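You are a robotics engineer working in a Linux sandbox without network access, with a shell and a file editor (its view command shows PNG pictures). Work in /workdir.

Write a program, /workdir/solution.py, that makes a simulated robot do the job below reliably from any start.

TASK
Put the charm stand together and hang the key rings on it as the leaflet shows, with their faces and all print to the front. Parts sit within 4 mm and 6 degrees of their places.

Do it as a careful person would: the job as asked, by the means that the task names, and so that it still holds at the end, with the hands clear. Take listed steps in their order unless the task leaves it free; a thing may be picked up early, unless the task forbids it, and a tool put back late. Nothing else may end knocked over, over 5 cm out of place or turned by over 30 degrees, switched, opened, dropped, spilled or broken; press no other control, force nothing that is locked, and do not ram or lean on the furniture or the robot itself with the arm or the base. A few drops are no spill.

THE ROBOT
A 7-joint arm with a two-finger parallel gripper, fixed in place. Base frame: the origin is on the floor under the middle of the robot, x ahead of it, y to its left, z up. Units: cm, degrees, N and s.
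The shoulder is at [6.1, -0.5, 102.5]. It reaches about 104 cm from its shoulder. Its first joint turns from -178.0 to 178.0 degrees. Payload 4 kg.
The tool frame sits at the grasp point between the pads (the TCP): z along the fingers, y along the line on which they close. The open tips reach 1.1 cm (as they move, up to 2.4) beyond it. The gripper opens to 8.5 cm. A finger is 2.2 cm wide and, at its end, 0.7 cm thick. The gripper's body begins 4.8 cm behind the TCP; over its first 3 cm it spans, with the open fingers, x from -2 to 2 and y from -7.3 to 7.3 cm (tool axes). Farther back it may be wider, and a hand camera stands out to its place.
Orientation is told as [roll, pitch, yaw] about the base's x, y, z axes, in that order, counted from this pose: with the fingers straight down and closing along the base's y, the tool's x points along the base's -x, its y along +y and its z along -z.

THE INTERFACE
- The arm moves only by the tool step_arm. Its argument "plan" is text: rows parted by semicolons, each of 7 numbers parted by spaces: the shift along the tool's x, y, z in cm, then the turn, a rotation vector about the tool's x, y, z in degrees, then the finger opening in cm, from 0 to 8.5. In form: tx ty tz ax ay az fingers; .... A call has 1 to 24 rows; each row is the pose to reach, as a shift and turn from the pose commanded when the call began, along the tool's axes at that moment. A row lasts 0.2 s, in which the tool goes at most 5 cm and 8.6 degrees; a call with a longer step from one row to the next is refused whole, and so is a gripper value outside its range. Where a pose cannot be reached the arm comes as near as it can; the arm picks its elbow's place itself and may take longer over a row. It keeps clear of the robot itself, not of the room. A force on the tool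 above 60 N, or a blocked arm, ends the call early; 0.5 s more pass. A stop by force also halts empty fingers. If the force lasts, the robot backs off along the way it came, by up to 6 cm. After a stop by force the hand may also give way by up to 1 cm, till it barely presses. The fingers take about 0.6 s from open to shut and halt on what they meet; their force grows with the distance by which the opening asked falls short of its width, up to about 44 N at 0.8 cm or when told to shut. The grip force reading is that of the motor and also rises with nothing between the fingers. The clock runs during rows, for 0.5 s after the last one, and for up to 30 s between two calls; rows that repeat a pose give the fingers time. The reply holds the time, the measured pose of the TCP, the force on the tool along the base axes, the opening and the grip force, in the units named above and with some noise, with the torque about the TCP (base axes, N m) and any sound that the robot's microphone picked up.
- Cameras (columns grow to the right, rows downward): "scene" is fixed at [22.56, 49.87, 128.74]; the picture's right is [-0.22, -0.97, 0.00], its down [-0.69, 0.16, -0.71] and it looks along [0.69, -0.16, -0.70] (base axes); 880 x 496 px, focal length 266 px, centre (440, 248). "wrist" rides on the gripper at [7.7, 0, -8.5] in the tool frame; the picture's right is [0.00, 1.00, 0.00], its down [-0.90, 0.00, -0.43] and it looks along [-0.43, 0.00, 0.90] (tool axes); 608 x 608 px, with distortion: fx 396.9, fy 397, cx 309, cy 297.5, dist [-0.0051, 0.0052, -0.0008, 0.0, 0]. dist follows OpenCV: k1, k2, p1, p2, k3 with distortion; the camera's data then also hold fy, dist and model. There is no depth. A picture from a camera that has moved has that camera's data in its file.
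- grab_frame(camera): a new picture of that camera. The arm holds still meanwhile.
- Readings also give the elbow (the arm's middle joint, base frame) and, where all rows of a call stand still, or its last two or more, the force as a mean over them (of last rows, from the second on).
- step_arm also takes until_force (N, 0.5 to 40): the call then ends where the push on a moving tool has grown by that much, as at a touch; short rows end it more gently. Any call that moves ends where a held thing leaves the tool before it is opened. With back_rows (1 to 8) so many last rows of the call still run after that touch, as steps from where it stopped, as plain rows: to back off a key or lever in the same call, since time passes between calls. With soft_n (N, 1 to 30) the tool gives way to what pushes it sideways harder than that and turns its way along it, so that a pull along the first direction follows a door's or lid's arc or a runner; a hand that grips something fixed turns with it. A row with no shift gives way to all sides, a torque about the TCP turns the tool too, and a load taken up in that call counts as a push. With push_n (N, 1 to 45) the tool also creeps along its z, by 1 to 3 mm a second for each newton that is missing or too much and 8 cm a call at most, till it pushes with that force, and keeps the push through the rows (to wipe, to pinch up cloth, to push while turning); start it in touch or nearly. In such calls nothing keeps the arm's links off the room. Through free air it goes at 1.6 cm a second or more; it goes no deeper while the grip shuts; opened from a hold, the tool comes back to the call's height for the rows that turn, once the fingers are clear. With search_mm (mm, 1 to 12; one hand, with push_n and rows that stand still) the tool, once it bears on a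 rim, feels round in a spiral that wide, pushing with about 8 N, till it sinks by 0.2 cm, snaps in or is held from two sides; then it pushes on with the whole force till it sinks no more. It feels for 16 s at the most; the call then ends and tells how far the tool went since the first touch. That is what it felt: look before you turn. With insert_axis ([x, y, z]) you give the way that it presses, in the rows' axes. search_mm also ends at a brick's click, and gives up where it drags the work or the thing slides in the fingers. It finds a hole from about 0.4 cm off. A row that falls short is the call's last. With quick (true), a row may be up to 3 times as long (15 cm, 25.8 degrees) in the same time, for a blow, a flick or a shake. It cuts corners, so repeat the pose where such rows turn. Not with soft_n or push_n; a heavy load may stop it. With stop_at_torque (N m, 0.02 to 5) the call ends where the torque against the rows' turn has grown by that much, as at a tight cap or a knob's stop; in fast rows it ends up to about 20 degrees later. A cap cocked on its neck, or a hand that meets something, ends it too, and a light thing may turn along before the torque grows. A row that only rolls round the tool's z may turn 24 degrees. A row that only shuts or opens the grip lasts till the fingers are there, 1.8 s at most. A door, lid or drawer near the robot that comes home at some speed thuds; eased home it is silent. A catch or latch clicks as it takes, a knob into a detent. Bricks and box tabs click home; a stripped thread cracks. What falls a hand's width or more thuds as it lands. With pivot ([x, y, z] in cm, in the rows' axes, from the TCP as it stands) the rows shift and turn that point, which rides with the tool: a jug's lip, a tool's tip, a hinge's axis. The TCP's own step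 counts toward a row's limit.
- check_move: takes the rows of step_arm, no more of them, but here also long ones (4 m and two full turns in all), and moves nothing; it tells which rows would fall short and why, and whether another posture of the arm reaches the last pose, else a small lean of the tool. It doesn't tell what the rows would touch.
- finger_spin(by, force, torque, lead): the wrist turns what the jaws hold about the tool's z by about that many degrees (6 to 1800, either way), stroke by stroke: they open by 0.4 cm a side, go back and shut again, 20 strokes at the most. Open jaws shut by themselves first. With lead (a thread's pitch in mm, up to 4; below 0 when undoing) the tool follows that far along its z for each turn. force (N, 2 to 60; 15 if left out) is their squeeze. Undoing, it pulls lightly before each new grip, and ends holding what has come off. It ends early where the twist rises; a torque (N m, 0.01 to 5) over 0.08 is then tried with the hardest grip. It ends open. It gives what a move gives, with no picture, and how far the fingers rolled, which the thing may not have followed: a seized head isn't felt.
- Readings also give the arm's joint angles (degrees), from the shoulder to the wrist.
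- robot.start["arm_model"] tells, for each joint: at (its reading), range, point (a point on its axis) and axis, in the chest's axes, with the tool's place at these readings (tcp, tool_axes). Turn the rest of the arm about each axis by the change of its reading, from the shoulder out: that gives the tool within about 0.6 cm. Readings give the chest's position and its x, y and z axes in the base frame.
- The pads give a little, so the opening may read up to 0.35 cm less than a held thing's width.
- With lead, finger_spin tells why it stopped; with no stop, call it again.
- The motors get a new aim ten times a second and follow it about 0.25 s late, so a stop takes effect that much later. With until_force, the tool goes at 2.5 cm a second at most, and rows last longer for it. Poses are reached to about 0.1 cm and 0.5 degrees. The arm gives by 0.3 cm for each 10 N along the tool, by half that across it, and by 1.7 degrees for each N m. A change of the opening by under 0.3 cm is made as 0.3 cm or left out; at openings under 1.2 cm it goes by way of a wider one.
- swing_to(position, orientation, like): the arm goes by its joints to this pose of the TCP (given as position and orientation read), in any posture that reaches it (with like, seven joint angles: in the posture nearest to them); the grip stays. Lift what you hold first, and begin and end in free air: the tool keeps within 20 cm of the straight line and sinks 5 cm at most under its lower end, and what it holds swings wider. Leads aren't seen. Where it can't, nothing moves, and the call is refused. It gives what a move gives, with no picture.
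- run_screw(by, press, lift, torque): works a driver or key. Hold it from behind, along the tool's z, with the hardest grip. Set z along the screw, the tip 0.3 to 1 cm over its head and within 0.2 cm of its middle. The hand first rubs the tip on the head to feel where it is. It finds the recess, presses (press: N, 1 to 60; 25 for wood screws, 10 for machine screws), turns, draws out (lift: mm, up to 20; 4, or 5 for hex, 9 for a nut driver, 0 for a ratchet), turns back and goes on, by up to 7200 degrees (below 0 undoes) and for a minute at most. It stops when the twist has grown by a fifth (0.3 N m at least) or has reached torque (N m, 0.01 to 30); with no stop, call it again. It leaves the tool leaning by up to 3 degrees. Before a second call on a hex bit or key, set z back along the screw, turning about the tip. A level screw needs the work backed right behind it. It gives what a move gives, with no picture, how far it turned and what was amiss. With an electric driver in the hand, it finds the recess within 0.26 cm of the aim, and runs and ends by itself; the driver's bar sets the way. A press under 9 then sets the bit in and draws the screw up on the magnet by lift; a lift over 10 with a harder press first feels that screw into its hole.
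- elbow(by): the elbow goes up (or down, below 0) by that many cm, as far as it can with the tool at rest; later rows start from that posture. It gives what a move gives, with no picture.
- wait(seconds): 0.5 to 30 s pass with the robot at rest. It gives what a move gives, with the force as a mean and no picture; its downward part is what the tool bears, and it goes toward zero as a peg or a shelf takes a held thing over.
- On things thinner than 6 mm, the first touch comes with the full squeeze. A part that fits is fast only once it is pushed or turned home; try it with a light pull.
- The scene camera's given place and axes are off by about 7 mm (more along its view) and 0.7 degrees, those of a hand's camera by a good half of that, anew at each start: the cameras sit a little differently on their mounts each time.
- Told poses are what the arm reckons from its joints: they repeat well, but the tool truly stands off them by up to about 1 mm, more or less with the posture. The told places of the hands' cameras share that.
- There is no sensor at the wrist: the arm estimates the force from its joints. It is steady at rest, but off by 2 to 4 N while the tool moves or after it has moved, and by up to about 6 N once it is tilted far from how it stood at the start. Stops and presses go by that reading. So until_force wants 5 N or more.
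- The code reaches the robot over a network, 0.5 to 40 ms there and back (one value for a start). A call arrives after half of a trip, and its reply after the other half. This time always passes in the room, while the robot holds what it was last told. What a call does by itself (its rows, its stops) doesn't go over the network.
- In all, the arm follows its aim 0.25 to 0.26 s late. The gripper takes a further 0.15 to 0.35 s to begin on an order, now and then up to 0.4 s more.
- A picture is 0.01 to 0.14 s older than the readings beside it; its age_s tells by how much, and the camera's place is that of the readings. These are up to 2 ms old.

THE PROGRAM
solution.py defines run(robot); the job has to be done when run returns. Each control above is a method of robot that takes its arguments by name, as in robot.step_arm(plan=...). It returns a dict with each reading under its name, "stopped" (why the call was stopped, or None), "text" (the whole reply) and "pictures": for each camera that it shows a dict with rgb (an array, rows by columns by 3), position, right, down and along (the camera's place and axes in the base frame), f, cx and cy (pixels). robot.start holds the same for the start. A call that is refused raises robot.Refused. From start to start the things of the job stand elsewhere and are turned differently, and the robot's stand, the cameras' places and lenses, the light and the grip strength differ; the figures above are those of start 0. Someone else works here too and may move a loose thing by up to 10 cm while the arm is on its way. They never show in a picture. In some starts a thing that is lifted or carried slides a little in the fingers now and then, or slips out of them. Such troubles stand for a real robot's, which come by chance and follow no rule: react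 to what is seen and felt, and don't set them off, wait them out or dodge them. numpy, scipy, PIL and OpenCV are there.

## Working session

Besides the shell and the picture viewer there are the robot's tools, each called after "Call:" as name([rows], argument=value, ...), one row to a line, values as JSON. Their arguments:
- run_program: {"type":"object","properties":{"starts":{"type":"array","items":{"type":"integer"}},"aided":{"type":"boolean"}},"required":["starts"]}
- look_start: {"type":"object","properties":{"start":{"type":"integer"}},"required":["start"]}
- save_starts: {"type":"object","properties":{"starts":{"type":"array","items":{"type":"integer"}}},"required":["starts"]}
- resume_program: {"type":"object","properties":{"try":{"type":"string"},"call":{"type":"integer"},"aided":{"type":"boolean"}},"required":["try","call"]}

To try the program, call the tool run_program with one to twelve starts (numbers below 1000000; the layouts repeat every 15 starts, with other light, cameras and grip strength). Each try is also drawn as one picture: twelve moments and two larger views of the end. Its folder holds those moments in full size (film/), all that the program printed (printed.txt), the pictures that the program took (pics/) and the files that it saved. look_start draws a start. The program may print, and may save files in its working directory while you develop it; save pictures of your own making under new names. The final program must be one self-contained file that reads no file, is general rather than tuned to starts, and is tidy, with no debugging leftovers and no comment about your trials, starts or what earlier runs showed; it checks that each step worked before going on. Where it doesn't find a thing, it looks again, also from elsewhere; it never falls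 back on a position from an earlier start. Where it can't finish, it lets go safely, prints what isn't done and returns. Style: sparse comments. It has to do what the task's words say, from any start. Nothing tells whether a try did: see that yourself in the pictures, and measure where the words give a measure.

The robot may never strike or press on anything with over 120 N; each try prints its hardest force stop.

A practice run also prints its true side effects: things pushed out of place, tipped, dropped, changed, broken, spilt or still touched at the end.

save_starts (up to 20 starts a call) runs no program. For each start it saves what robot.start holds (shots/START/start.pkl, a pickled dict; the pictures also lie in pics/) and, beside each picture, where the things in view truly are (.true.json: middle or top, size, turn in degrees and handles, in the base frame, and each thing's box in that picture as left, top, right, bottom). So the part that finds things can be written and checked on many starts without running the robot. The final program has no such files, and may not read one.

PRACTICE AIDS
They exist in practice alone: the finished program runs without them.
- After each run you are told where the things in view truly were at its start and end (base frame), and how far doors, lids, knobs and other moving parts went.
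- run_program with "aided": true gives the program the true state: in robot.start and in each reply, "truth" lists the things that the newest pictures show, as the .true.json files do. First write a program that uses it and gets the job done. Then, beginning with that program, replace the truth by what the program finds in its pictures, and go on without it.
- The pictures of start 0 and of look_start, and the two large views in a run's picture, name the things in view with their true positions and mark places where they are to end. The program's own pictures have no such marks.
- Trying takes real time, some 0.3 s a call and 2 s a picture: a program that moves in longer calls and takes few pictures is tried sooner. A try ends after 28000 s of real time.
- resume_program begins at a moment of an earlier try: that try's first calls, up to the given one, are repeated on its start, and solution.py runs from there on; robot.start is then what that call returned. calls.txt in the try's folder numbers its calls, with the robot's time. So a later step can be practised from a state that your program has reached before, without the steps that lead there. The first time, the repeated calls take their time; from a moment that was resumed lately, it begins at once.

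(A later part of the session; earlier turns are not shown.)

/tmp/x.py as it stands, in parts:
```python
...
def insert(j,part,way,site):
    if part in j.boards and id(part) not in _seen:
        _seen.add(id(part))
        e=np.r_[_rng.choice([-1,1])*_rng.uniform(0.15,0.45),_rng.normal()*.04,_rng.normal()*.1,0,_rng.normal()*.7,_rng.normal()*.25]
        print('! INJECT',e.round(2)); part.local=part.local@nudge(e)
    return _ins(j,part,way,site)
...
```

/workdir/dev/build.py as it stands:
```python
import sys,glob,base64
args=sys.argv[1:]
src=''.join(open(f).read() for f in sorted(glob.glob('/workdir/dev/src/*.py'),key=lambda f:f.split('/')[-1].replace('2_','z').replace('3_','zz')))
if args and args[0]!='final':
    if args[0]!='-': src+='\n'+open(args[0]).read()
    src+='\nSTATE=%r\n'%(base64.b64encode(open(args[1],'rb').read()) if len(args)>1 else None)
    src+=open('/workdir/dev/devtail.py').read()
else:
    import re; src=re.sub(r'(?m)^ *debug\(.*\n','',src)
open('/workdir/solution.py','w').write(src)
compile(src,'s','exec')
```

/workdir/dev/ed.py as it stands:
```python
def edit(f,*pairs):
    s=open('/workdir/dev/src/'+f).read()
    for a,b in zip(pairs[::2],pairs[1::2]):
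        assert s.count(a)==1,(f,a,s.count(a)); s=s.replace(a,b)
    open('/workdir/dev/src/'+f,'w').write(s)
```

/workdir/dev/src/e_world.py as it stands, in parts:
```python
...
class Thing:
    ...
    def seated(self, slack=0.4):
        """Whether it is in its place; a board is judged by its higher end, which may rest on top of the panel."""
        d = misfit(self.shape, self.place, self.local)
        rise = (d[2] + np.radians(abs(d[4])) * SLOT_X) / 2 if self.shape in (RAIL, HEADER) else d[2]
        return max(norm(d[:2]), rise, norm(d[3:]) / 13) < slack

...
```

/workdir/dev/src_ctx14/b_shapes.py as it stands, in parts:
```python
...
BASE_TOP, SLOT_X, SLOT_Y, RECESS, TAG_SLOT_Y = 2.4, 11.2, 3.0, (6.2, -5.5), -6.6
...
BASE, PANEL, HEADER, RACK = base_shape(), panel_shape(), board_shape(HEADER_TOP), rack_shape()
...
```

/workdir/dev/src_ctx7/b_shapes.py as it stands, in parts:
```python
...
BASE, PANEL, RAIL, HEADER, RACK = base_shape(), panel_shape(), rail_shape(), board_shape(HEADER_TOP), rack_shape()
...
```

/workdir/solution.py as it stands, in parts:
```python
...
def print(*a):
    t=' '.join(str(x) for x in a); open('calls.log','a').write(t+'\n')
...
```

```bash
cd /workdir && cat dev/src/e2_ways.py dev/src/e3_drag.py
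```

```text
# ---------------------------------------------------------------- ways to take and set a part

STANDOFF = 7.0
LOOSE = 1.5
FORK = 1.3
RING_PUSH = aim((0, -0.09, RING_Z + 0.7), 90, 60) @ shift(x=-1.05, z=-tip_reach(FORK))
RING_PINCH = aim((0, 0.5, RING_Z + 0.4), 90, 60) @ shift(x=-1.05, z=-tip_reach(RING_WIDTH))


def pinch(point, azimuth, tilt, width, inset):
    """Tool frame whose pads, at that opening, meet `point` at `inset` behind their tips."""
    return aim(point, azimuth, tilt) @ shift(z=inset - tip_reach(width))


def low_pinch(floor, azimuth, tilt, width, inset):
    """A pinch on the z axis whose lowest corner is at `floor`."""
    height = floor + inset * np.cos(np.radians(tilt)) + 0.95 * abs(np.sin(np.radians(tilt)))
    return pinch(Z * height, azimuth, tilt, width, inset)


class Way:
    """A grasp, in the part's frame, and the part's frames on its way in, within that of the site where it is set.

    The hand comes from `standoff` and closes at `take`, which is askew to the grasp where the part is to roll into it.
    Where the part catches, it is rocked by the `sways`."""

    def __init__(self, grasp, width, play, path, cost, sways=(), take=None, standoff=None):
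        self.grasp, self.width, self.opening, self.path, self.cost = grasp, width, width + play, path, cost
        self.sways, self.release = sways, width + (0.9 if len(sways) else 0.35)
        self.doubt = 1.15 if sways is BOARD_SWAYS else 0.35
        self.take = grasp if take is None else take
        self.standoff = self.take @ shift(z=-STANDOFF) if standoff is None else standoff

    def along(self, path, sways=(), cost=0):
        return Way(self.grasp, self.width, self.opening - self.width, path, self.cost + cost, sways, self.take)

    def taking(self, start):
        standoff, take = start @ self.standoff, start @ self.take
        return [standoff, between(standoff, take, 0.5), take, shift(z=3.5) @ take]

    def setting(self, site):
        placed = [site @ T @ self.grasp for T in self.path]
        return placed + [placed[-1] @ shift(z=-STANDOFF)]

    def room_to_take(self, shape, start, solids):
        """The least of the room and the reach that are left; below 0 if the hand can't do it."""
        taking = self.taking(start)
        reach = min(map(reach_margin, taking))
        if reach < 0:
            return reach - 0.3
        wide, own = hand_balls(self.opening), box_distance(carry(self.grasp, BODY_BALLS[:, :3]), np.eye(4), shape.boxes)
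        if (own - BODY_BALLS[:, 3]).min() < 0.3:
            return -1.0
        return min(1.5, reach, clearance(solids, wide[PAD_BALLS:], taking).min(),
                   clearance(solids, wide[:PAD_BALLS], taking).min() * 8 + 1)

    def room_to_set(self, site, solids):
        setting = self.setting(site)
        reach = min(map(reach_margin, setting))
        if reach < 0:
            return reach - 0.3
        return min(1.5, reach, clearance(solids, hand_balls(self.width + 0.4)[PAD_BALLS:], setting).min())

    def room_to_open(self, site, solids):
        return clearance(solids, hand_balls(self.opening)[:PAD_BALLS], self.setting(site)[-2:]).min() * 8 + 1

    def merit(self, room):
        return room if room < 0 else room / (1 + self.cost)


def figure_eight(along, across, rounds):
    """Rockings of growing width."""
    phase = np.linspace(0, 2 * np.pi, 23)[:, None]
    return [width * (np.sin(phase) * along + np.sin(2 * phase) * across) for width in 0.17 * np.arange(1, rounds + 1)]


PANEL_SWAYS = figure_eight((1, 0, 0, 0, 0, 0), (0, 0.3, 0, 0, 0, 0), 2)
BOARD_SWAYS = figure_eight((1, 0, 0, 0, 0, 0), (0, 0, 0, 0, 0, 4), 6)
SMALL_SWAYS = figure_eight((0, 1, 0, 0, 0, 0), (0.7, 0, 0, 0, 0, 0), 3)


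def from_above(grasp, seat, depth):
    hover = shift(z=depth + LOOSE) @ seat
    return [hover @ frame(-4 * grasp[:3, 2]), hover, shift(z=depth + 0.3) @ seat, seat]


def straight_down(seat):
    return [shift(z=z) @ seat for z in (5, 3.5, 1.3, 0)]


def heel_first(grasp, seat):
    """The tab's far corner dips into the slot and slides to its end; then the panel comes upright."""
    steps = [(-0.4, TAB + 0.3, 6), (-0.4, TAB - 0.45, 6), (0.12, TAB - 0.45, 6), (0.06, TAB - 0.55, 0)]
    tipped = [seat @ frame((0, 3.5 + y, z), turn(X * -tip)) @ shift(y=-3.5) for y, z, tip in steps]
    return from_above(grasp, seat, TAB)[:2] + tipped + [seat]


def onto_peg(seat, lean):
    """The ring passes the peg's head on its axis, and then sinks onto it; it leans about where it will bear."""
    steps = [(-5.5, 0.2, HANG + 1.0), (-2.4, 0.2, HANG), (-0.45, 0.15, HANG), (-0.45, 0.05, 0.05)]
    bearing_z = RING_Z + RING_R
    return [seat @ frame((x, y, bearing_z + z), turn(X * lean)) @ shift(z=-bearing_z) for y, x, z in steps]


def edge_on(tilt):
    """A cost for grasps in which the camera sees little of a flat part's faces."""
    return max(0, 1 - abs(tilt - 37) / 19)


def ways(shape, seat):
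    """Ways for a part that stands upright."""
    if shape is PANEL:
        for tilt, height in ((50, 7.5), (60, 8.5), (40, 10.5)):
            grasp = pinch((0, -3.0, height), 90, tilt, 2 * HALF, 1.3)
            yield Way(grasp, 2 * HALF, 2.0, heel_first(grasp, seat), abs(tilt - 50) / 40, PANEL_SWAYS)
    elif shape in (RAIL, HEADER):
        floors = (1.35, 1.8) if shape is RAIL else (HEADER_TOP - 3.0, HEADER_TOP - 2.1)
        for azimuth, tilt, floor in itertools.product((0, 180), (10, 18, 26, 34, 42, 50), floors):
            grasp, cost = low_pinch(floor, azimuth, tilt, 2 * HALF, 1.0), abs(tilt - 28) / 40 + 3 * (floor > floors[0])
            yield Way(grasp, 2 * HALF, 1.2, from_above(grasp, seat, LAP), cost, BOARD_SWAYS)
    elif shape is TAG:
        for tilt in (56, 50, 22, 40):
            grasp = low_pinch(2.1, 90, tilt, 5.0, 1.0)
            yield Way(grasp, 5.0, 1.4, from_above(grasp, seat, TAG_DEPTH), edge_on(tilt), SMALL_SWAYS)
    elif shape is DISH:
        for tilt, azimuth, spin in itertools.product((25, 35, 45, 55, 65), range(-75, 91, 15), range(30, 121, 15)):
            grasp = low_pinch(RECESS_DEPTH + 0.3, azimuth, tilt, 2 * DISH_R, 0.7)
            path = from_above(grasp, seat @ frame(R=turn(Z * (spin - azimuth))), RECESS_DEPTH)
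            cost = abs(tilt - 33) / 40 + abs(spin - 80) / 100 + abs(azimuth - 10) / 300
            yield Way(grasp, 2 * DISH_R, 1.6, path, cost, SMALL_SWAYS)
    else:
        for tilt, hanging in itertools.product((56, 50, 45, 28, 24, 20, 17, 14, 11, 8), (42, 36, 30)):
            width, floor = (3.77, 1.3) if shape is CAT else (4.03, 1.4)
            grasp, lean = shift(y=-0.25) @ low_pinch(floor, 90, tilt, width, 0.6), max(0, hanging - tilt)
            yield Way(grasp, width, 1.0, onto_peg(seat, lean), lean / 30 + edge_on(tilt), standoff=shift(z=6) @ grasp)


# ---------------------------------------------------------------- ways for a part that has fallen or is hard to reach

def axes_of(y, z):
    return np.c_[np.cross(y, z), y, z]


def pinch_sites(shape):
    """Where the finger tips may go: the deepest point, the line of closing, the side they come from, and the width."""
    if shape is RAIL:
        yield (0, -1.8, PEG_Z), X, -Y, 5.8
    for side in (-1, 1):
        if shape is PANEL:
            for z in (15.0, 18.0):
                yield (-side * HALF, 2.2, z), Y, side * X, 6.0
        elif shape in (RAIL, HEADER):
            top = 2 * shape.middle[2]
            for x in (0, -5, 5, -9.5, 9.5) + (-2, 2) * (shape is HEADER):
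                yield (x, -side * HALF, top / 2), Z, side * Y, top
                yield (x, 0, top / 2 + side * (top / 2 - 1.8)), Y, side * Z, 2 * HALF
            for z in (1.6,) if shape is RAIL else (1.2, 3.9, 6.6):
                yield (side * 11.3, 0, z), Y, side * X, 2 * HALF
        elif shape is DISH:
            for a in range(0, 180, 30):
                yield Z * (0.8 if side > 0 else DISH_TOP), heading(a), side * Z, 2 * DISH_R
        elif shape is TAG:
            yield (0, -side * 0.15, 2.7), X, side * Y, 5.0
        else:
            yield (0, -side * 0.39, 1.7), X, side * Y, 3.82


def holds(shape):
    """Ways to take a part that lies anyhow. A board taken by its faces may roll as the fingers close."""
    for point, closing, side, width in pinch_sites(shape):
        site = frame(point, axes_of(closing, side))
        lever = abs(point[0]) if shape in (RAIL, HEADER) else 0.3 * point[2] if shape is PANEL else 0
        rolls = (0, -13, 13, -26, 26) if shape is RAIL and side[2] else (0,)
        for azimuth, lean, roll in itertools.product((0, 180), (-45, -30, -15, 0, 15, 25, 35, 45, 55), rolls):
            grasp = low_pinch(0.08, azimuth, lean, width, 0.7)
            take = site @ frame(0.9 * Z, turn(X * roll)) @ shift(z=-0.9) @ grasp
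            play, cost = min(1.2 + abs(roll) / 40, 8.5 - width), abs(lean) / 60 + lever / 4 + (roll / 15) ** 2
            yield Way(site @ grasp, width, play, [], cost, take=take)


def further_ways(shape, seat):
    """Ways that take a part as it lies or stands, by one of its holds, straight to its seat."""
    for hold in holds(shape):
        grasp = hold.grasp
        from_front = grasp[1, 2] > 0 and grasp[2, 2] < 0 and grasp[2, 0] < 0
        if shape is PANEL and grasp[2, 2] <= 0:
            yield hold.along(heel_first(grasp, seat), PANEL_SWAYS)
        elif shape in (RAIL, HEADER) and hold.width < 1 and grasp[2, 2] < -0.5 and abs(grasp[0, 3]) < 7:
            yield hold.along(from_above(grasp, seat, LAP), BOARD_SWAYS, 1)
        elif shape is TAG and from_front:
            yield hold.along(from_above(grasp, seat, TAG_DEPTH), SMALL_SWAYS)
        elif shape in (CAT, BEAR) and from_front:
            yield hold.along(onto_peg(seat, 0), cost=abs(grasp[1, 2] - 0.8))


def rests(shape):
    """Frames in which a part is let go so that it comes to lie better, and how it then lies; the best come first.

    Panels go on the base, rails and the header on top of the panels, small parts on the panels' holder."""
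    if shape is PANEL:
        yield [(frame((9.5, 0, BASE_TOP + HALF), axes_of(side * Y, -X)),) * 2 for side in (-1, 1)]
    elif shape in (RAIL, HEADER):
        y, z = (1.0, 0.0) if shape is RAIL else (1.7, RAIL_TOP - LAP)
        middle = (-1.0, SLOT_Y + y, BASE_TOP - TAB + PANEL_TOP + HALF + z)
        for back, top in ((Z, -Y), (-Z, -Y), (-Z, Y), (Z, Y)):
            yield [(frame(middle, axes_of(back, top)) @ shift(z=-shape.middle[2]),) * 2]
    else:
        def tipped(spin, tilt, yaw):
            T = frame(R=turn(Z * yaw)) @ frame(2.5 * Y * (shape is not DISH), turn(X * tilt) @ turn(Z * spin))
            return shift(z=PANEL_BLOCK_TOP - carry(T, shape.outline)[:, 2].min()) @ T

        if shape is DISH:
            yield [(tipped(spin, 0, 0),) * 2 for spin in range(0, 360, 30)]
            yield [(tipped(spin, -50, 0), tipped(spin, 0, 0)) for spin in range(0, 360, 30)]
        else:
            for spin, tilt in ((180, 90), (180, 60), (180, 35), (180, 22), (0, 90)):
                yield [(tipped(spin, tilt, yaw), tipped(spin, 90, yaw)) for yaw in (0, -30, 30)]


# ---------------------------------------------------------------- sliding the base round
# One finger goes into a slot, the other outside the base's end.

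WALL, WALL_OPENING, WALL_DEPTH = 1.82, 2.5, 0.55
WALL_GRASPS = [pinch((end * (13.5 - WALL / 2), 2.5, BASE_TOP), azimuth, 10, WALL, WALL_DEPTH)
               for end in (-1, 1) for azimuth in (90, -90)]


class Slides:
    """The cheapest ways to slide the base to each place (yaw, x, y) of a grid round where it is."""

    def __init__(self, base, solids):
        self.solids, self.maps, self.middle = solids, {}, base[:2, 3]
        span = np.arange(-15.0, 15.1)
        self.places = np.stack(np.meshgrid(yaw_of(base) + np.arange(0, 360, 5), base[0, 3] + span, base[1, 3] + span,
                                           indexing='ij'), -1)
        feet = [carry(T, boxes[:, 0] + boxes[:, 1] * (x, y, -1)) for T, boxes in [*solids, (base, BASE.boxes)]
                for x in (-1, 1) for y in (-1, 1)]
        self.fence = ConvexHull(np.concatenate(feet)[:, :2]).equations
        self.room = self.base_room(self.places)
        self.start = (0, len(span) // 2, len(span) // 2)
        self.least = min(0.7, self.room[self.start] - 0.05)
        toll = np.array([self.toll(self.places, grasp, self.room) for grasp in WALL_GRASPS])
        node = np.arange(toll.size).reshape(toll.shape)
        links = [(node, np.roll(node, 1, 1), 1.3)] + [(node, np.roll(node, k, 0), 0) for k in (1, 2)]
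        links += [(node[:, :, 1:], node[:, :, :-1], 1), (node[..., 1:], node[..., :-1], 1),
                  (node[:, :, 1:, 1:], node[:, :, :-1, :-1], 1.4), (node[:, :, 1:, :-1], node[:, :, :-1, 1:], 1.4)]
        edges = []
        for a, b, length in links:
            both = toll.flat[a.ravel()] + toll.flat[b.ravel()]
            cost = both * length / 2 if length else both + 30
            edges.append(np.c_[a.ravel(), b.ravel(), cost][np.isfinite(cost)])
        a, b, cost = np.concatenate(edges).T
        graph = sparse.csr_matrix((cost, (a.astype(int), b.astype(int))), (toll.size, toll.size))
        cost, self.before, _ = dijkstra(graph, False, node[(slice(None), *self.start)], True, min_only=True)
        self.costs = cost.reshape(toll.shape)

    @staticmethod
    def spot(places, p):
        """Where a point of the base comes to, as x + iy."""
        return places[..., 1] + 1j * places[..., 2] + np.exp(1j * np.radians(places[..., 0])) * (p[0] + 1j * p[1])

    def distance(self, places, p):
        level = round(p[2])
        if level not in self.maps:
            grid = self.middle + np.moveaxis(np.mgrid[-45:45:0.4, -45:45:0.4], 0, -1)
            P = np.dstack([grid, np.full(grid.shape[:2], TABLE + level)])
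            self.maps[level] = np.min([box_distance(P, T, boxes) for T, boxes in self.solids], 0)
            if level <= 1:
                inside = -(grid @ self.fence[:, :2].T + self.fence[:, 2]).max(2)
                self.maps[level] = np.minimum(self.maps[level], inside + 4)
        at = (self.spot(places, p) - self.middle @ (1, 1j) + 45.2 + 45.2j) / 0.4
        return self.maps[level][at.real.astype(int).clip(0, 224), at.imag.astype(int).clip(0, 224)]

    def base_room(self, places):
        rim = [(x, y, 1) for x in np.linspace(-13.5, 13.5, 19) for y in (-8.5, 8.5)]
        rim += [(x, y, 1) for x in (-13.5, 13.5) for y in np.linspace(-7, 7, 10)]
        return np.min([self.distance(places, p) for p in rim], 0)

    def toll(self, places, grasp, room):
        """The cost of a centimetre there with that grasp; infinite where it can't be."""
        balls = [(0, side * y, z, r) for y, z, r in ((1.8, 0.5, 1.2), (3.5, -3, 1.8), (5, -6.5, 2.1))
                 for side in (-1, 1)]
        balls += [(0, 0, -z, 4) for z in (10, 14, 18, 22)] + [(8.2, 0, -9.6, 2), (-4.9, 0, -10, 2), (5.7, 0, -15, 5)]
        hand = np.min([self.distance(places, carry(grasp, b[:3])) - b[3] for b in balls], 0)
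        wrist = self.spot(places, carry(grasp, -WRIST_BACK * Z)) - SHOULDER[:2] @ (1, 1j)
        facing = self.spot(places * (1, 0, 0), grasp[:3, 0])
        free = (room > self.least) & (hand > 0.6) & (np.abs(wrist) < REACH[1] - 1)
        free &= np.abs(np.angle(facing / wrist, deg=True)) < 140
        return np.where(free, 1 + (2 / np.maximum(np.minimum(room, hand), 0.4)) ** 2, np.inf)

    def goals(self, count):
        """Grid indices of places with the front half to the robot, from where the top can be reached."""
        radial = self.spot(self.places, (0, 0)) - SHOULDER[:2] @ (1, 1j)
        skew = wrap(self.places[..., 0] + 90 - np.angle(radial, deg=True))
        top = self.spot(self.places, (-22, 6.6)) - SHOULDER[:2] @ (1, 1j)
        cost = 0.15 * self.costs.min(0) + ((skew - 38) / 6) ** 2 + np.maximum(np.abs(top) - 62, 0) ** 2
        cost += 8 * np.maximum(2.5 - self.room, 0) + np.maximum(58 - np.abs(radial), 0) ** 2
        for _ in range(count):
            best = np.unravel_index(cost.argmin(), cost.shape)
            if np.isfinite(cost[best]):
                yield best
                d = self.places - self.places[best]
                cost[np.hypot(norm(d[..., 1:]), wrap(d[..., 0]) / 3) < 3.5] = np.inf

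    def frame(self, index):
        yaw, x, y = self.places[index]
        return flat(x, y, yaw)

    def legs(self, goal):
        """For each grasp on the way to the goal: that grasp and the base's frames."""
        nodes = [np.ravel_multi_index((self.costs[(slice(None), *goal)].argmin(), *goal), self.costs.shape)]
        while self.before[nodes[0]] >= 0:
            nodes.insert(0, self.before[nodes[0]])
        legs = []
        for mode, cells in itertools.groupby(zip(*np.unravel_index(nodes, self.costs.shape)), lambda cell: cell[0]):
            path = np.array([self.places[cell[1:]] for cell in cells])
            path[:, 0] = np.unwrap(path[:, 0], period=360)
            for _ in range(3):
                path[1:-1] = (path[:-2] + 2 * path[1:-1] + path[2:]) / 4
            if len(path) > 1:
                legs.append((WALL_GRASPS[mode], [flat(x, y, yaw) for yaw, x, y in path]))
        return legs
```

```bash
cd /workdir && python3 - <<'E'
import sys; sys.path.insert(0,'dev')
from ed import edit
edit('e_world.py', "rise = (d[2] + np.radians(abs(d[4])) * SLOT_X) / 2 if self.shape in (RAIL, HEADER) else d[2]", "rise = d[2] + np.radians(abs(d[4])) * SLOT_X * (self.shape in (RAIL, HEADER))")
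E
grep -n "rise = " dev/src/e_world.py; cat dev/boards.py; python3 dev/boards.py 052 2>&1 | tail -30
```

```text
46:        rise = d[2] + np.radians(abs(d[4])) * SLOT_X * (self.shape in (RAIL, HEADER))
import glob,re,sys
for f in sorted(glob.glob(f'/workdir/runs/{sys.argv[1]}*/calls.log')):
    out=f.split('/')[3][-3:]; on=False
    for l in open(f):
        v=re.search(r'\[([-\d. ]+)\]',l); v=v and v.group(1).split()
        if l.startswith('STEP'): on=l.split()[1] in('rail','header'); out+='\n   '+l.split()[1][0] if on else ' '+l.split()[1][0]
        elif 'Trouble' in l or 'CRASH' in l or 'Stopped' in l: out+=' <'+l.strip()[9:][-22:]+'>' if 'injected' not in l else '!'
        elif l.startswith('located'): out+=' LOC'
        elif not on: continue
        elif 'INJECT' in l and v: out+=f' e{v[0]},{v[4]}'
        elif l.startswith('off'): out+=' '+('f' if 'free' in l else '')+v[2]
        elif l.startswith('seen'): out+=f' s({v[2]},{float(v[4]):.1f})'
        elif l.startswith('TRUE'): out+=' T'+','.join('%.2f'%(z-min((86.3,95.1,97.5),key=lambda w:abs(z-.5-w))) for z in [float(x[2:]) for x in l.split()[1:]] if z-min((86.3,95.1,97.5),key=lambda w:abs(z-.5-w))>.15)
        elif l.startswith('SLID'): out+=' SLID'
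    print(out)
318 s s
   r e0.18,-0.99 1.26 0.79 f-0.09 s(0.18,0.3) s(-0.03,0.1) T
   r SLID SLID SLID e-0.39,-0.69 1.56 1.52 1.5 1.52 1.49 1.48 0.04 s(0.13,0.1) s(-0.04,0.0) T
   h e0.15,-0.57 f-0.16 s(0.09,0.8) s(0.01,0.1) T
320 s s
   r e-0.45,-0.06 1.29 1.25 1.24 1.26 1.19 0.78 0.54 s(0.11,-0.3) s(-0.03,0.0) T
   r e-0.27,-0.81 1.4 1.38 1.38 1.37 1.39 1.4 f-0.05 s(0.05,0.0) s(-0.05,-0.1) T
   h e0.24,-1.43 1.58 1.58 1.55 1.54 0.91 0.85 s(0.02,0.1) s(0.,-0.0) T
321 s!!!! s s
   r e-0.2,-0.91 0.93 0.92 s(0.54,1.7) s(0.72,3.5) T0.80 <ot quite in its place.> 0.11 s(0.12,-1.6) s(-0.03,-0.0) T
   r e-0.45,0.66 1.76 1.76 1.73 1.71 1.71 1.74 1.17 1.12 s(0.31,-2.6) s(0.57,-2.9) T0.70 <ot quite in its place.> f-0.07 s(0.03,-1.3) s(-0.04,-0.0) T
   h e0.15,-0.03 0.23 s(0.12,-0.6) s(0.,0.0) T
322 s!!!! s s
   r e0.38,0.88 1.48 1.48 1.48 1.45 f0.02 s(0.09,-0.1) s(-0.03,0.0) T
   r e-0.44,0.36 1.75 1.73 1.73 1.72 1.72 1.69 0.23 s(-0.04,-1.0) s(-0.05,-0.0) T
   h e0.18,0.3 f-0.05 s(-0.05,-0.8) s(0.,0.0) T
323 s!!!! s s
   r e0.33,-0.74 1.7 1.69 1.68 1.67 1.67 0.23 s(0.11,-0.7) s(-0.05,0.1) T
   r <ed out of the fingers.> LOC
   r e0.32,-0.41 1.85 1.85 1.81 1.82 1.8 0.36 0.36 s(0.04,-0.7) s(-0.06,0.1) T
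   h e0.21,-0.57 1.52 1.51 1.49 1.48 1.46 0.05 s(-0.01,-0.1) s(0.01,0.1) T
324 s s
   r e0.22,0.05 0.95 0.88 s(0.87,-3.0) s(0.72,-3.7) T0.80 <ot quite in its place.> f0.11 s(0.19,-0.5) s(-0.04,0.0) T
   r e-0.42,-0.21 1.65 1.63 1.64 1.62 1.58 1.59 0.15 s(0.27,-1.5) s(-0.06,-0.0) T
   h e0.4,0. 1.6 1.58 1.57 1.56 1.54 1.51 0.08 s(0.15,-1.4) s(0.01,0.1) T
325 s s <ed out of the fingers.> LOC <e hand cannot take it.> LOC <e hand cannot take it.> LOC <e hand cannot take it.> LOC <e hand cannot take it.> LOC <e hand cannot take it.> LOC <e hand cannot take it.>
326 s!!!! s s
   r e-0.4,0.66 1.41 1.4 1.41 1.39 0.62 0.61 s(0.55,3.0) s(0.68,3.6) T0.80 <ot quite in its place.> f-0.05 s(-0.05,-0.6) s(-0.04,-0.0) T
   r e0.42,0.02 1.5 1.49 1.48 1.48 1.48 1.46 f0.02 s(-0.1,-1.6) s(-0.05,-0.1) T
   h e-0.41,-0.35 1.42 1.39 1.41 1.4 1.39 1.38 1.38 0.12 s(-0.1,-0.8) s(-0.01,-0.3) T
```

```bash
cd /workdir && cat dev/t123.py; echo ------; cat dev/t124.py; echo ------; cat dev/score.py; echo; ls runs | tail -20; df -h /workdir | tail -1
```

```text
import numpy as np,sys
D={
212:"61.0 35.5 -22|72.5 34.0;51.8 42.6;62.0 38.0;60.5 34.3;63.5 41.6;58.5 29.4;53.2 32.8;64.7 28.1|62.7 33.0 -23;67.3 31.0 -22;53.4 36.7 -23;58.1 34.8 -23;54.9 40.6 -23;59.5 38.6 -23;64.2 36.7 -23",
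213:"56.8 32.5 -20|68.4 31.5;47.4 39.2;57.8 35.1;56.4 31.3;59.1 38.8;54.6 26.3;49.1 29.6;60.9 25.3|49.1 33.6 -22;63.3 28.2 -19;58.6 30.0 -21;53.8 31.8 -21;59.9 33.8 -20;64.6 32.1 -20;50.5 37.2 -21",
214:"66.4 32.4 -20|77.9 31.4;56.8 39.0;67.3 34.9;65.9 31.2;68.6 38.6;64.2 26.1;58.7 29.4;70.4 25.1|68.2 29.9 -19;72.9 28.2 -20;58.7 33.2 -21;63.5 31.5 -22;60.1 36.9 -22;64.7 35.4 -20;69.4 33.7 -20",
215:"63.7 38.6 -14|75.3 38.9;53.5 44.2;64.3 41.3;63.4 37.4;65.2 45.1;62.2 32.2;56.3 34.8;68.6 31.9|56.0 38.7 -14;60.9 37.7 -13;65.8 36.3 -13;70.5 35.1 -14;66.6 40.2 -14;61.7 41.4 -15;56.9 42.6 -15",
216:"69.3 33.4 -12|80.9 34.1;59.0 38.7;69.8 36.1;69.0 32.2;70.6 39.9;67.9 27.0;62.1 29.3;74.3 26.8|61.6 33.3 -11;66.5 32.3 -11;71.5 31.2 -10;76.2 30.2 -14;72.1 35.2 -13;77.0 34.2 -12;62.5 37.1 -15",
217:"66.7 36.3 -14|78.3 36.5;56.6 41.9;67.3 38.9;66.4 35.0;68.3 42.7;65.1 29.9;59.3 32.5;71.3 29.5|59.0 36.5 -14;63.8 35.2 -13;68.7 34.1 -14;73.6 32.8 -14;69.6 37.8 -15;64.7 39.0 -16;60.0 40.4 -17",
218:"61.8 32.0 -30|73.0 28.9;53.7 40.2;63.2 34.3;61.2 30.9;65.1 37.7;58.6 26.3;53.7 30.5;64.5 24.2|63.1 29.1 -32;67.4 26.7 -31;54.4 34.3 -32;58.8 31.8 -33;56.4 37.7 -31;60.7 35.2 -31;65.1 32.8 -31",
219:"56.4 39.3 -2|67.7 41.9;45.3 42.7;56.5 42.0;56.4 38.0;56.6 45.9;56.2 32.7;49.9 34.1;62.4 33.6|48.8 38.0 -3;53.8 37.7 -3;58.8 37.5 -1;63.9 37.2 0;58.9 41.5 -3;63.9 41.4 -3;48.9 41.9 -3",
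220:"63.8 39.8 -12|75.4 40.5;53.5 45.1;64.3 42.5;63.5 38.6;65.1 46.3;62.5 33.4;56.5 35.7;68.8 33.2|65.8 37.6 -14;70.7 36.6 -13;56.0 39.6 -14;61.0 38.7 -12;56.8 43.5 -14;61.8 42.8 -13;66.8 41.5 -15",
221:"65.3 38.3 -15|76.9 38.2;55.3 44.1;66.0 40.8;65.0 37.0;67.1 44.6;63.6 31.9;57.8 34.7;70.0 31.4|57.6 38.6 -16;62.4 37.2 -18;67.3 35.9 -15;72.1 34.7 -16;58.6 42.3 -19;63.6 41.1 -19;68.3 39.8 -18",
222:"62.3 40.9 -14|74.0 41.1;52.2 46.6;63.0 43.6;62.0 39.7;64.0 47.4;60.8 34.5;54.9 37.2;67.1 34.1|64.4 38.7 -14;59.6 39.8 -16;54.7 41.0 -16;69.3 37.4 -12;65.3 42.5 -14;60.4 43.8 -17;55.5 44.9 -15",
223:"65.3 26.3 -32|76.4 22.9;57.4 34.7;66.7 28.6;64.6 25.2;68.8 31.9;61.9 20.7;57.1 24.9;67.8 18.3|66.5 23.3 -33;70.8 20.8 -32;58.0 28.6 -35;62.3 26.0 -34;68.7 26.9 -31;64.3 29.5 -34;60.2 32.0 -34",
}
def go(D):
  for k,s in D.items():
    b,p,c=s.split('|'); b=np.array(b.split(),float)
    p=np.array([x.split() for x in p.split(';')],float); c=np.array([x.split() for x in c.split(';')],float)
    d=p[0]-p[1]; d=d*np.sign(d[0]); a=np.arctan2(d[1],d[0]); R=np.array([[np.cos(a),-np.sin(a)],[np.sin(a),np.cos(a)]])
    P=(p-b[:2])@R; C=(c[:,:2]-b[:2])@R
    P[:2]=P[:2][np.argsort(-P[:2,0])]; P[2:4]=P[2:4][np.argsort(-P[2:4,1])]
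    want=np.array([[11.2,3],[-11.2,3],[0,2.65],[0,-1.35],[0,6.7],[0,-6.6],[-6.2,-5.5],[6.2,-5.5]])
    cx=np.array([[-7.5,2.5],[-2.5,7.5]]*3+[[-7.5,2.5]])[[0,1,0,1,0,1,0]]
    ex=np.abs(C[:,:1]-cx).min(1); ey=C[:,1]-np.array([-1.67]*4+[2.33]*3)
    print(k,'parts',np.linalg.norm(P-want,axis=1).max().round(2),'rings',np.hypot(ex,ey).round(2),'yaw',np.abs(c[:,2]-np.degrees(a)).max().round(1))
if __name__=='__main__': go(D)
------
from m1 import *
from t116 import stand
import t123
def go(prefix,D):
  ims=[]
  for s,txt in D.items():
    run=f'{prefix}_start{s}'
    P=finalviews(run); ks=sorted(P)
    mount,lens=calibrate([mkview(P[k],8.5) for k in ks[:5]])
    B=flat(*map(float,txt.split('|')[0].split()))
    mem=stand(); W=group(mem); shapes=[CAT]*4+[BEAR]*4; out=[]
    for k in (5,7):
        place=CHARM_PLACES[k][1]; S=BEAR
        c=[c for c in ks if norm(gap(B@place@shift(y=-3.5)@RING_PUSH,mkview(P[c],1.3,mount,lens).tool)[:3])<1][-1]
        v=mkview(P[c],1.3,mount,lens)
        T,fit=hunt([v],W,B,(0.7,0.7,0.1,0.1,0.1,2),NUDGES,(),frame(B[:3,3]),0.58)
        others=[(T@U,s_.boxes) for s_,U in mem]+[(T@p,s_.boxes) for i,((_,p),s_) in enumerate(zip(CHARM_PLACES,shapes)) if i!=k]
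        U0=T@place@shift(y=-0.3)
        U,f=hunt([v],S,U0,(0.1,0.4,0.03,0.4,5,8),TWISTS,others,U0@shift(z=CHARM_WEIGHT_Z),0.8)
        m=misfit(S,T@place,U); out.append(f'{norm(m[:3]):.2f}cm {norm(m[3:]):.1f}deg fit {f.share:.2f}')
        if k==5: ims.append(small(np.array(P[c]['rgb'][:456,76:532]),330,s))
    print(s,out,flush=True)
  tile(ims,cols=4)
if __name__=='__main__': go('049',t123.D)
------
# true end offsets in the base's frame (aided runs): python3 dev/score.py 021 [-v]
exec(open('/workdir/dev/m1.py').read())
PL=[('panel',P@shift(z=10.95)) for P in PANEL_PLACES]+[('rail',P@shift(0,-1.35,1.6)) for P in BOARD_PLACES[:2]]+[('header',BOARD_PLACES[2]@shift(z=3.9))]
PL+=[(c+' clay',P@shift(z=1.1)) for c,P in DISH_PLACES.items()]+[('price tag',TAG_PLACE@shift(z=2.1))]+[(c+(' cat' if i<4 else ' bear'),P@shift(z=2.93)) for i,(c,P) in enumerate(CHARM_PLACES)]
def offsets(truth):
    b=[t for t in truth if 'base' in t['name']][0]; out=[]
    yaw=b['yaw']; ps=[t['centre'] for t in truth if 'panel' in t['name']]
    if len(ps)==2:
        d=np.subtract(*ps); y2=np.degrees(np.arctan2(d[1],d[0])); y2=yaw+(y2-yaw+90)%180-90
        if abs(y2-yaw)<1: yaw=(yaw+y2)/2
    B=flat(*b['centre'][:2],yaw)
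    for n,P in PL:
        c=[t for t in truth if n in t['name']]
        if not c: out.append((n,None)); continue
        t=min(c,key=lambda t:norm(carry(inv(B),t['centre'])-P[:3,3]))
        out.append((n,np.r_[carry(inv(B),t['centre'])-P[:3,3],0 if 'clay' in n else wrap(t['yaw']-yaw),t['tilt']]))
    return out
if __name__=='__main__':
  for d in sorted(glob.glob(f'/workdir/runs/{sys.argv[1]}*'),key=lambda s:int(s.split('start')[1])):
    if not glob.glob(d+'/log.pkl'): print(d,'no log'); continue
    L=pickle.load(open(d+'/log.pkl','rb')); print(d.split('/')[-1],end=' ')
    sc=[i for i,(n,k,r) in enumerate(L) if n=='grab_frame' and k['camera']=='scene']
    for i in (sc if '-a' in sys.argv else sc[-1:]):
        print('  ',i,'; '.join('%s %s'%(n,'?' if e is None else ' '.join('%.2g'%v for v in e.round(2))) for k,(n,e) in enumerate(offsets(L[i][2]['truth'])) if (e is None or ('-v' in sys.argv and k>7) or norm(e[:3])>.3 or abs(e[3:]).max()>3.5) and (e is None or norm(e[:3])<4 or i==sc[-1] and not (n=='yellow bear' and abs(abs(e[0])-10)<.5))))

050_start232
050_start233
050_start234
050_start235
051_start318
051_start320
051_start321
051_start322
051_start323
051_start324
051_start325
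051_start326
052_start318
052_start320
052_start321
052_start322
052_start323
052_start324
052_start325
052_start326
/dev/vda        252G   27G   55G  33% /
```

```bash
cd /workdir && python3 dev/build.py final && awk 'length>120' solution.py; grep -n debug solution.py; wc -l solution.py; cp solution.py dev/final053.py; cd /tmp && python3 -c "import runpy; runpy.run_path('/workdir/solution.py'); print('loads')"; python3 -m pyflakes /workdir/solution.py 2>&1 | head
```

```text
2334 solution.py
loads
python3.13: No module named pyflakes
```

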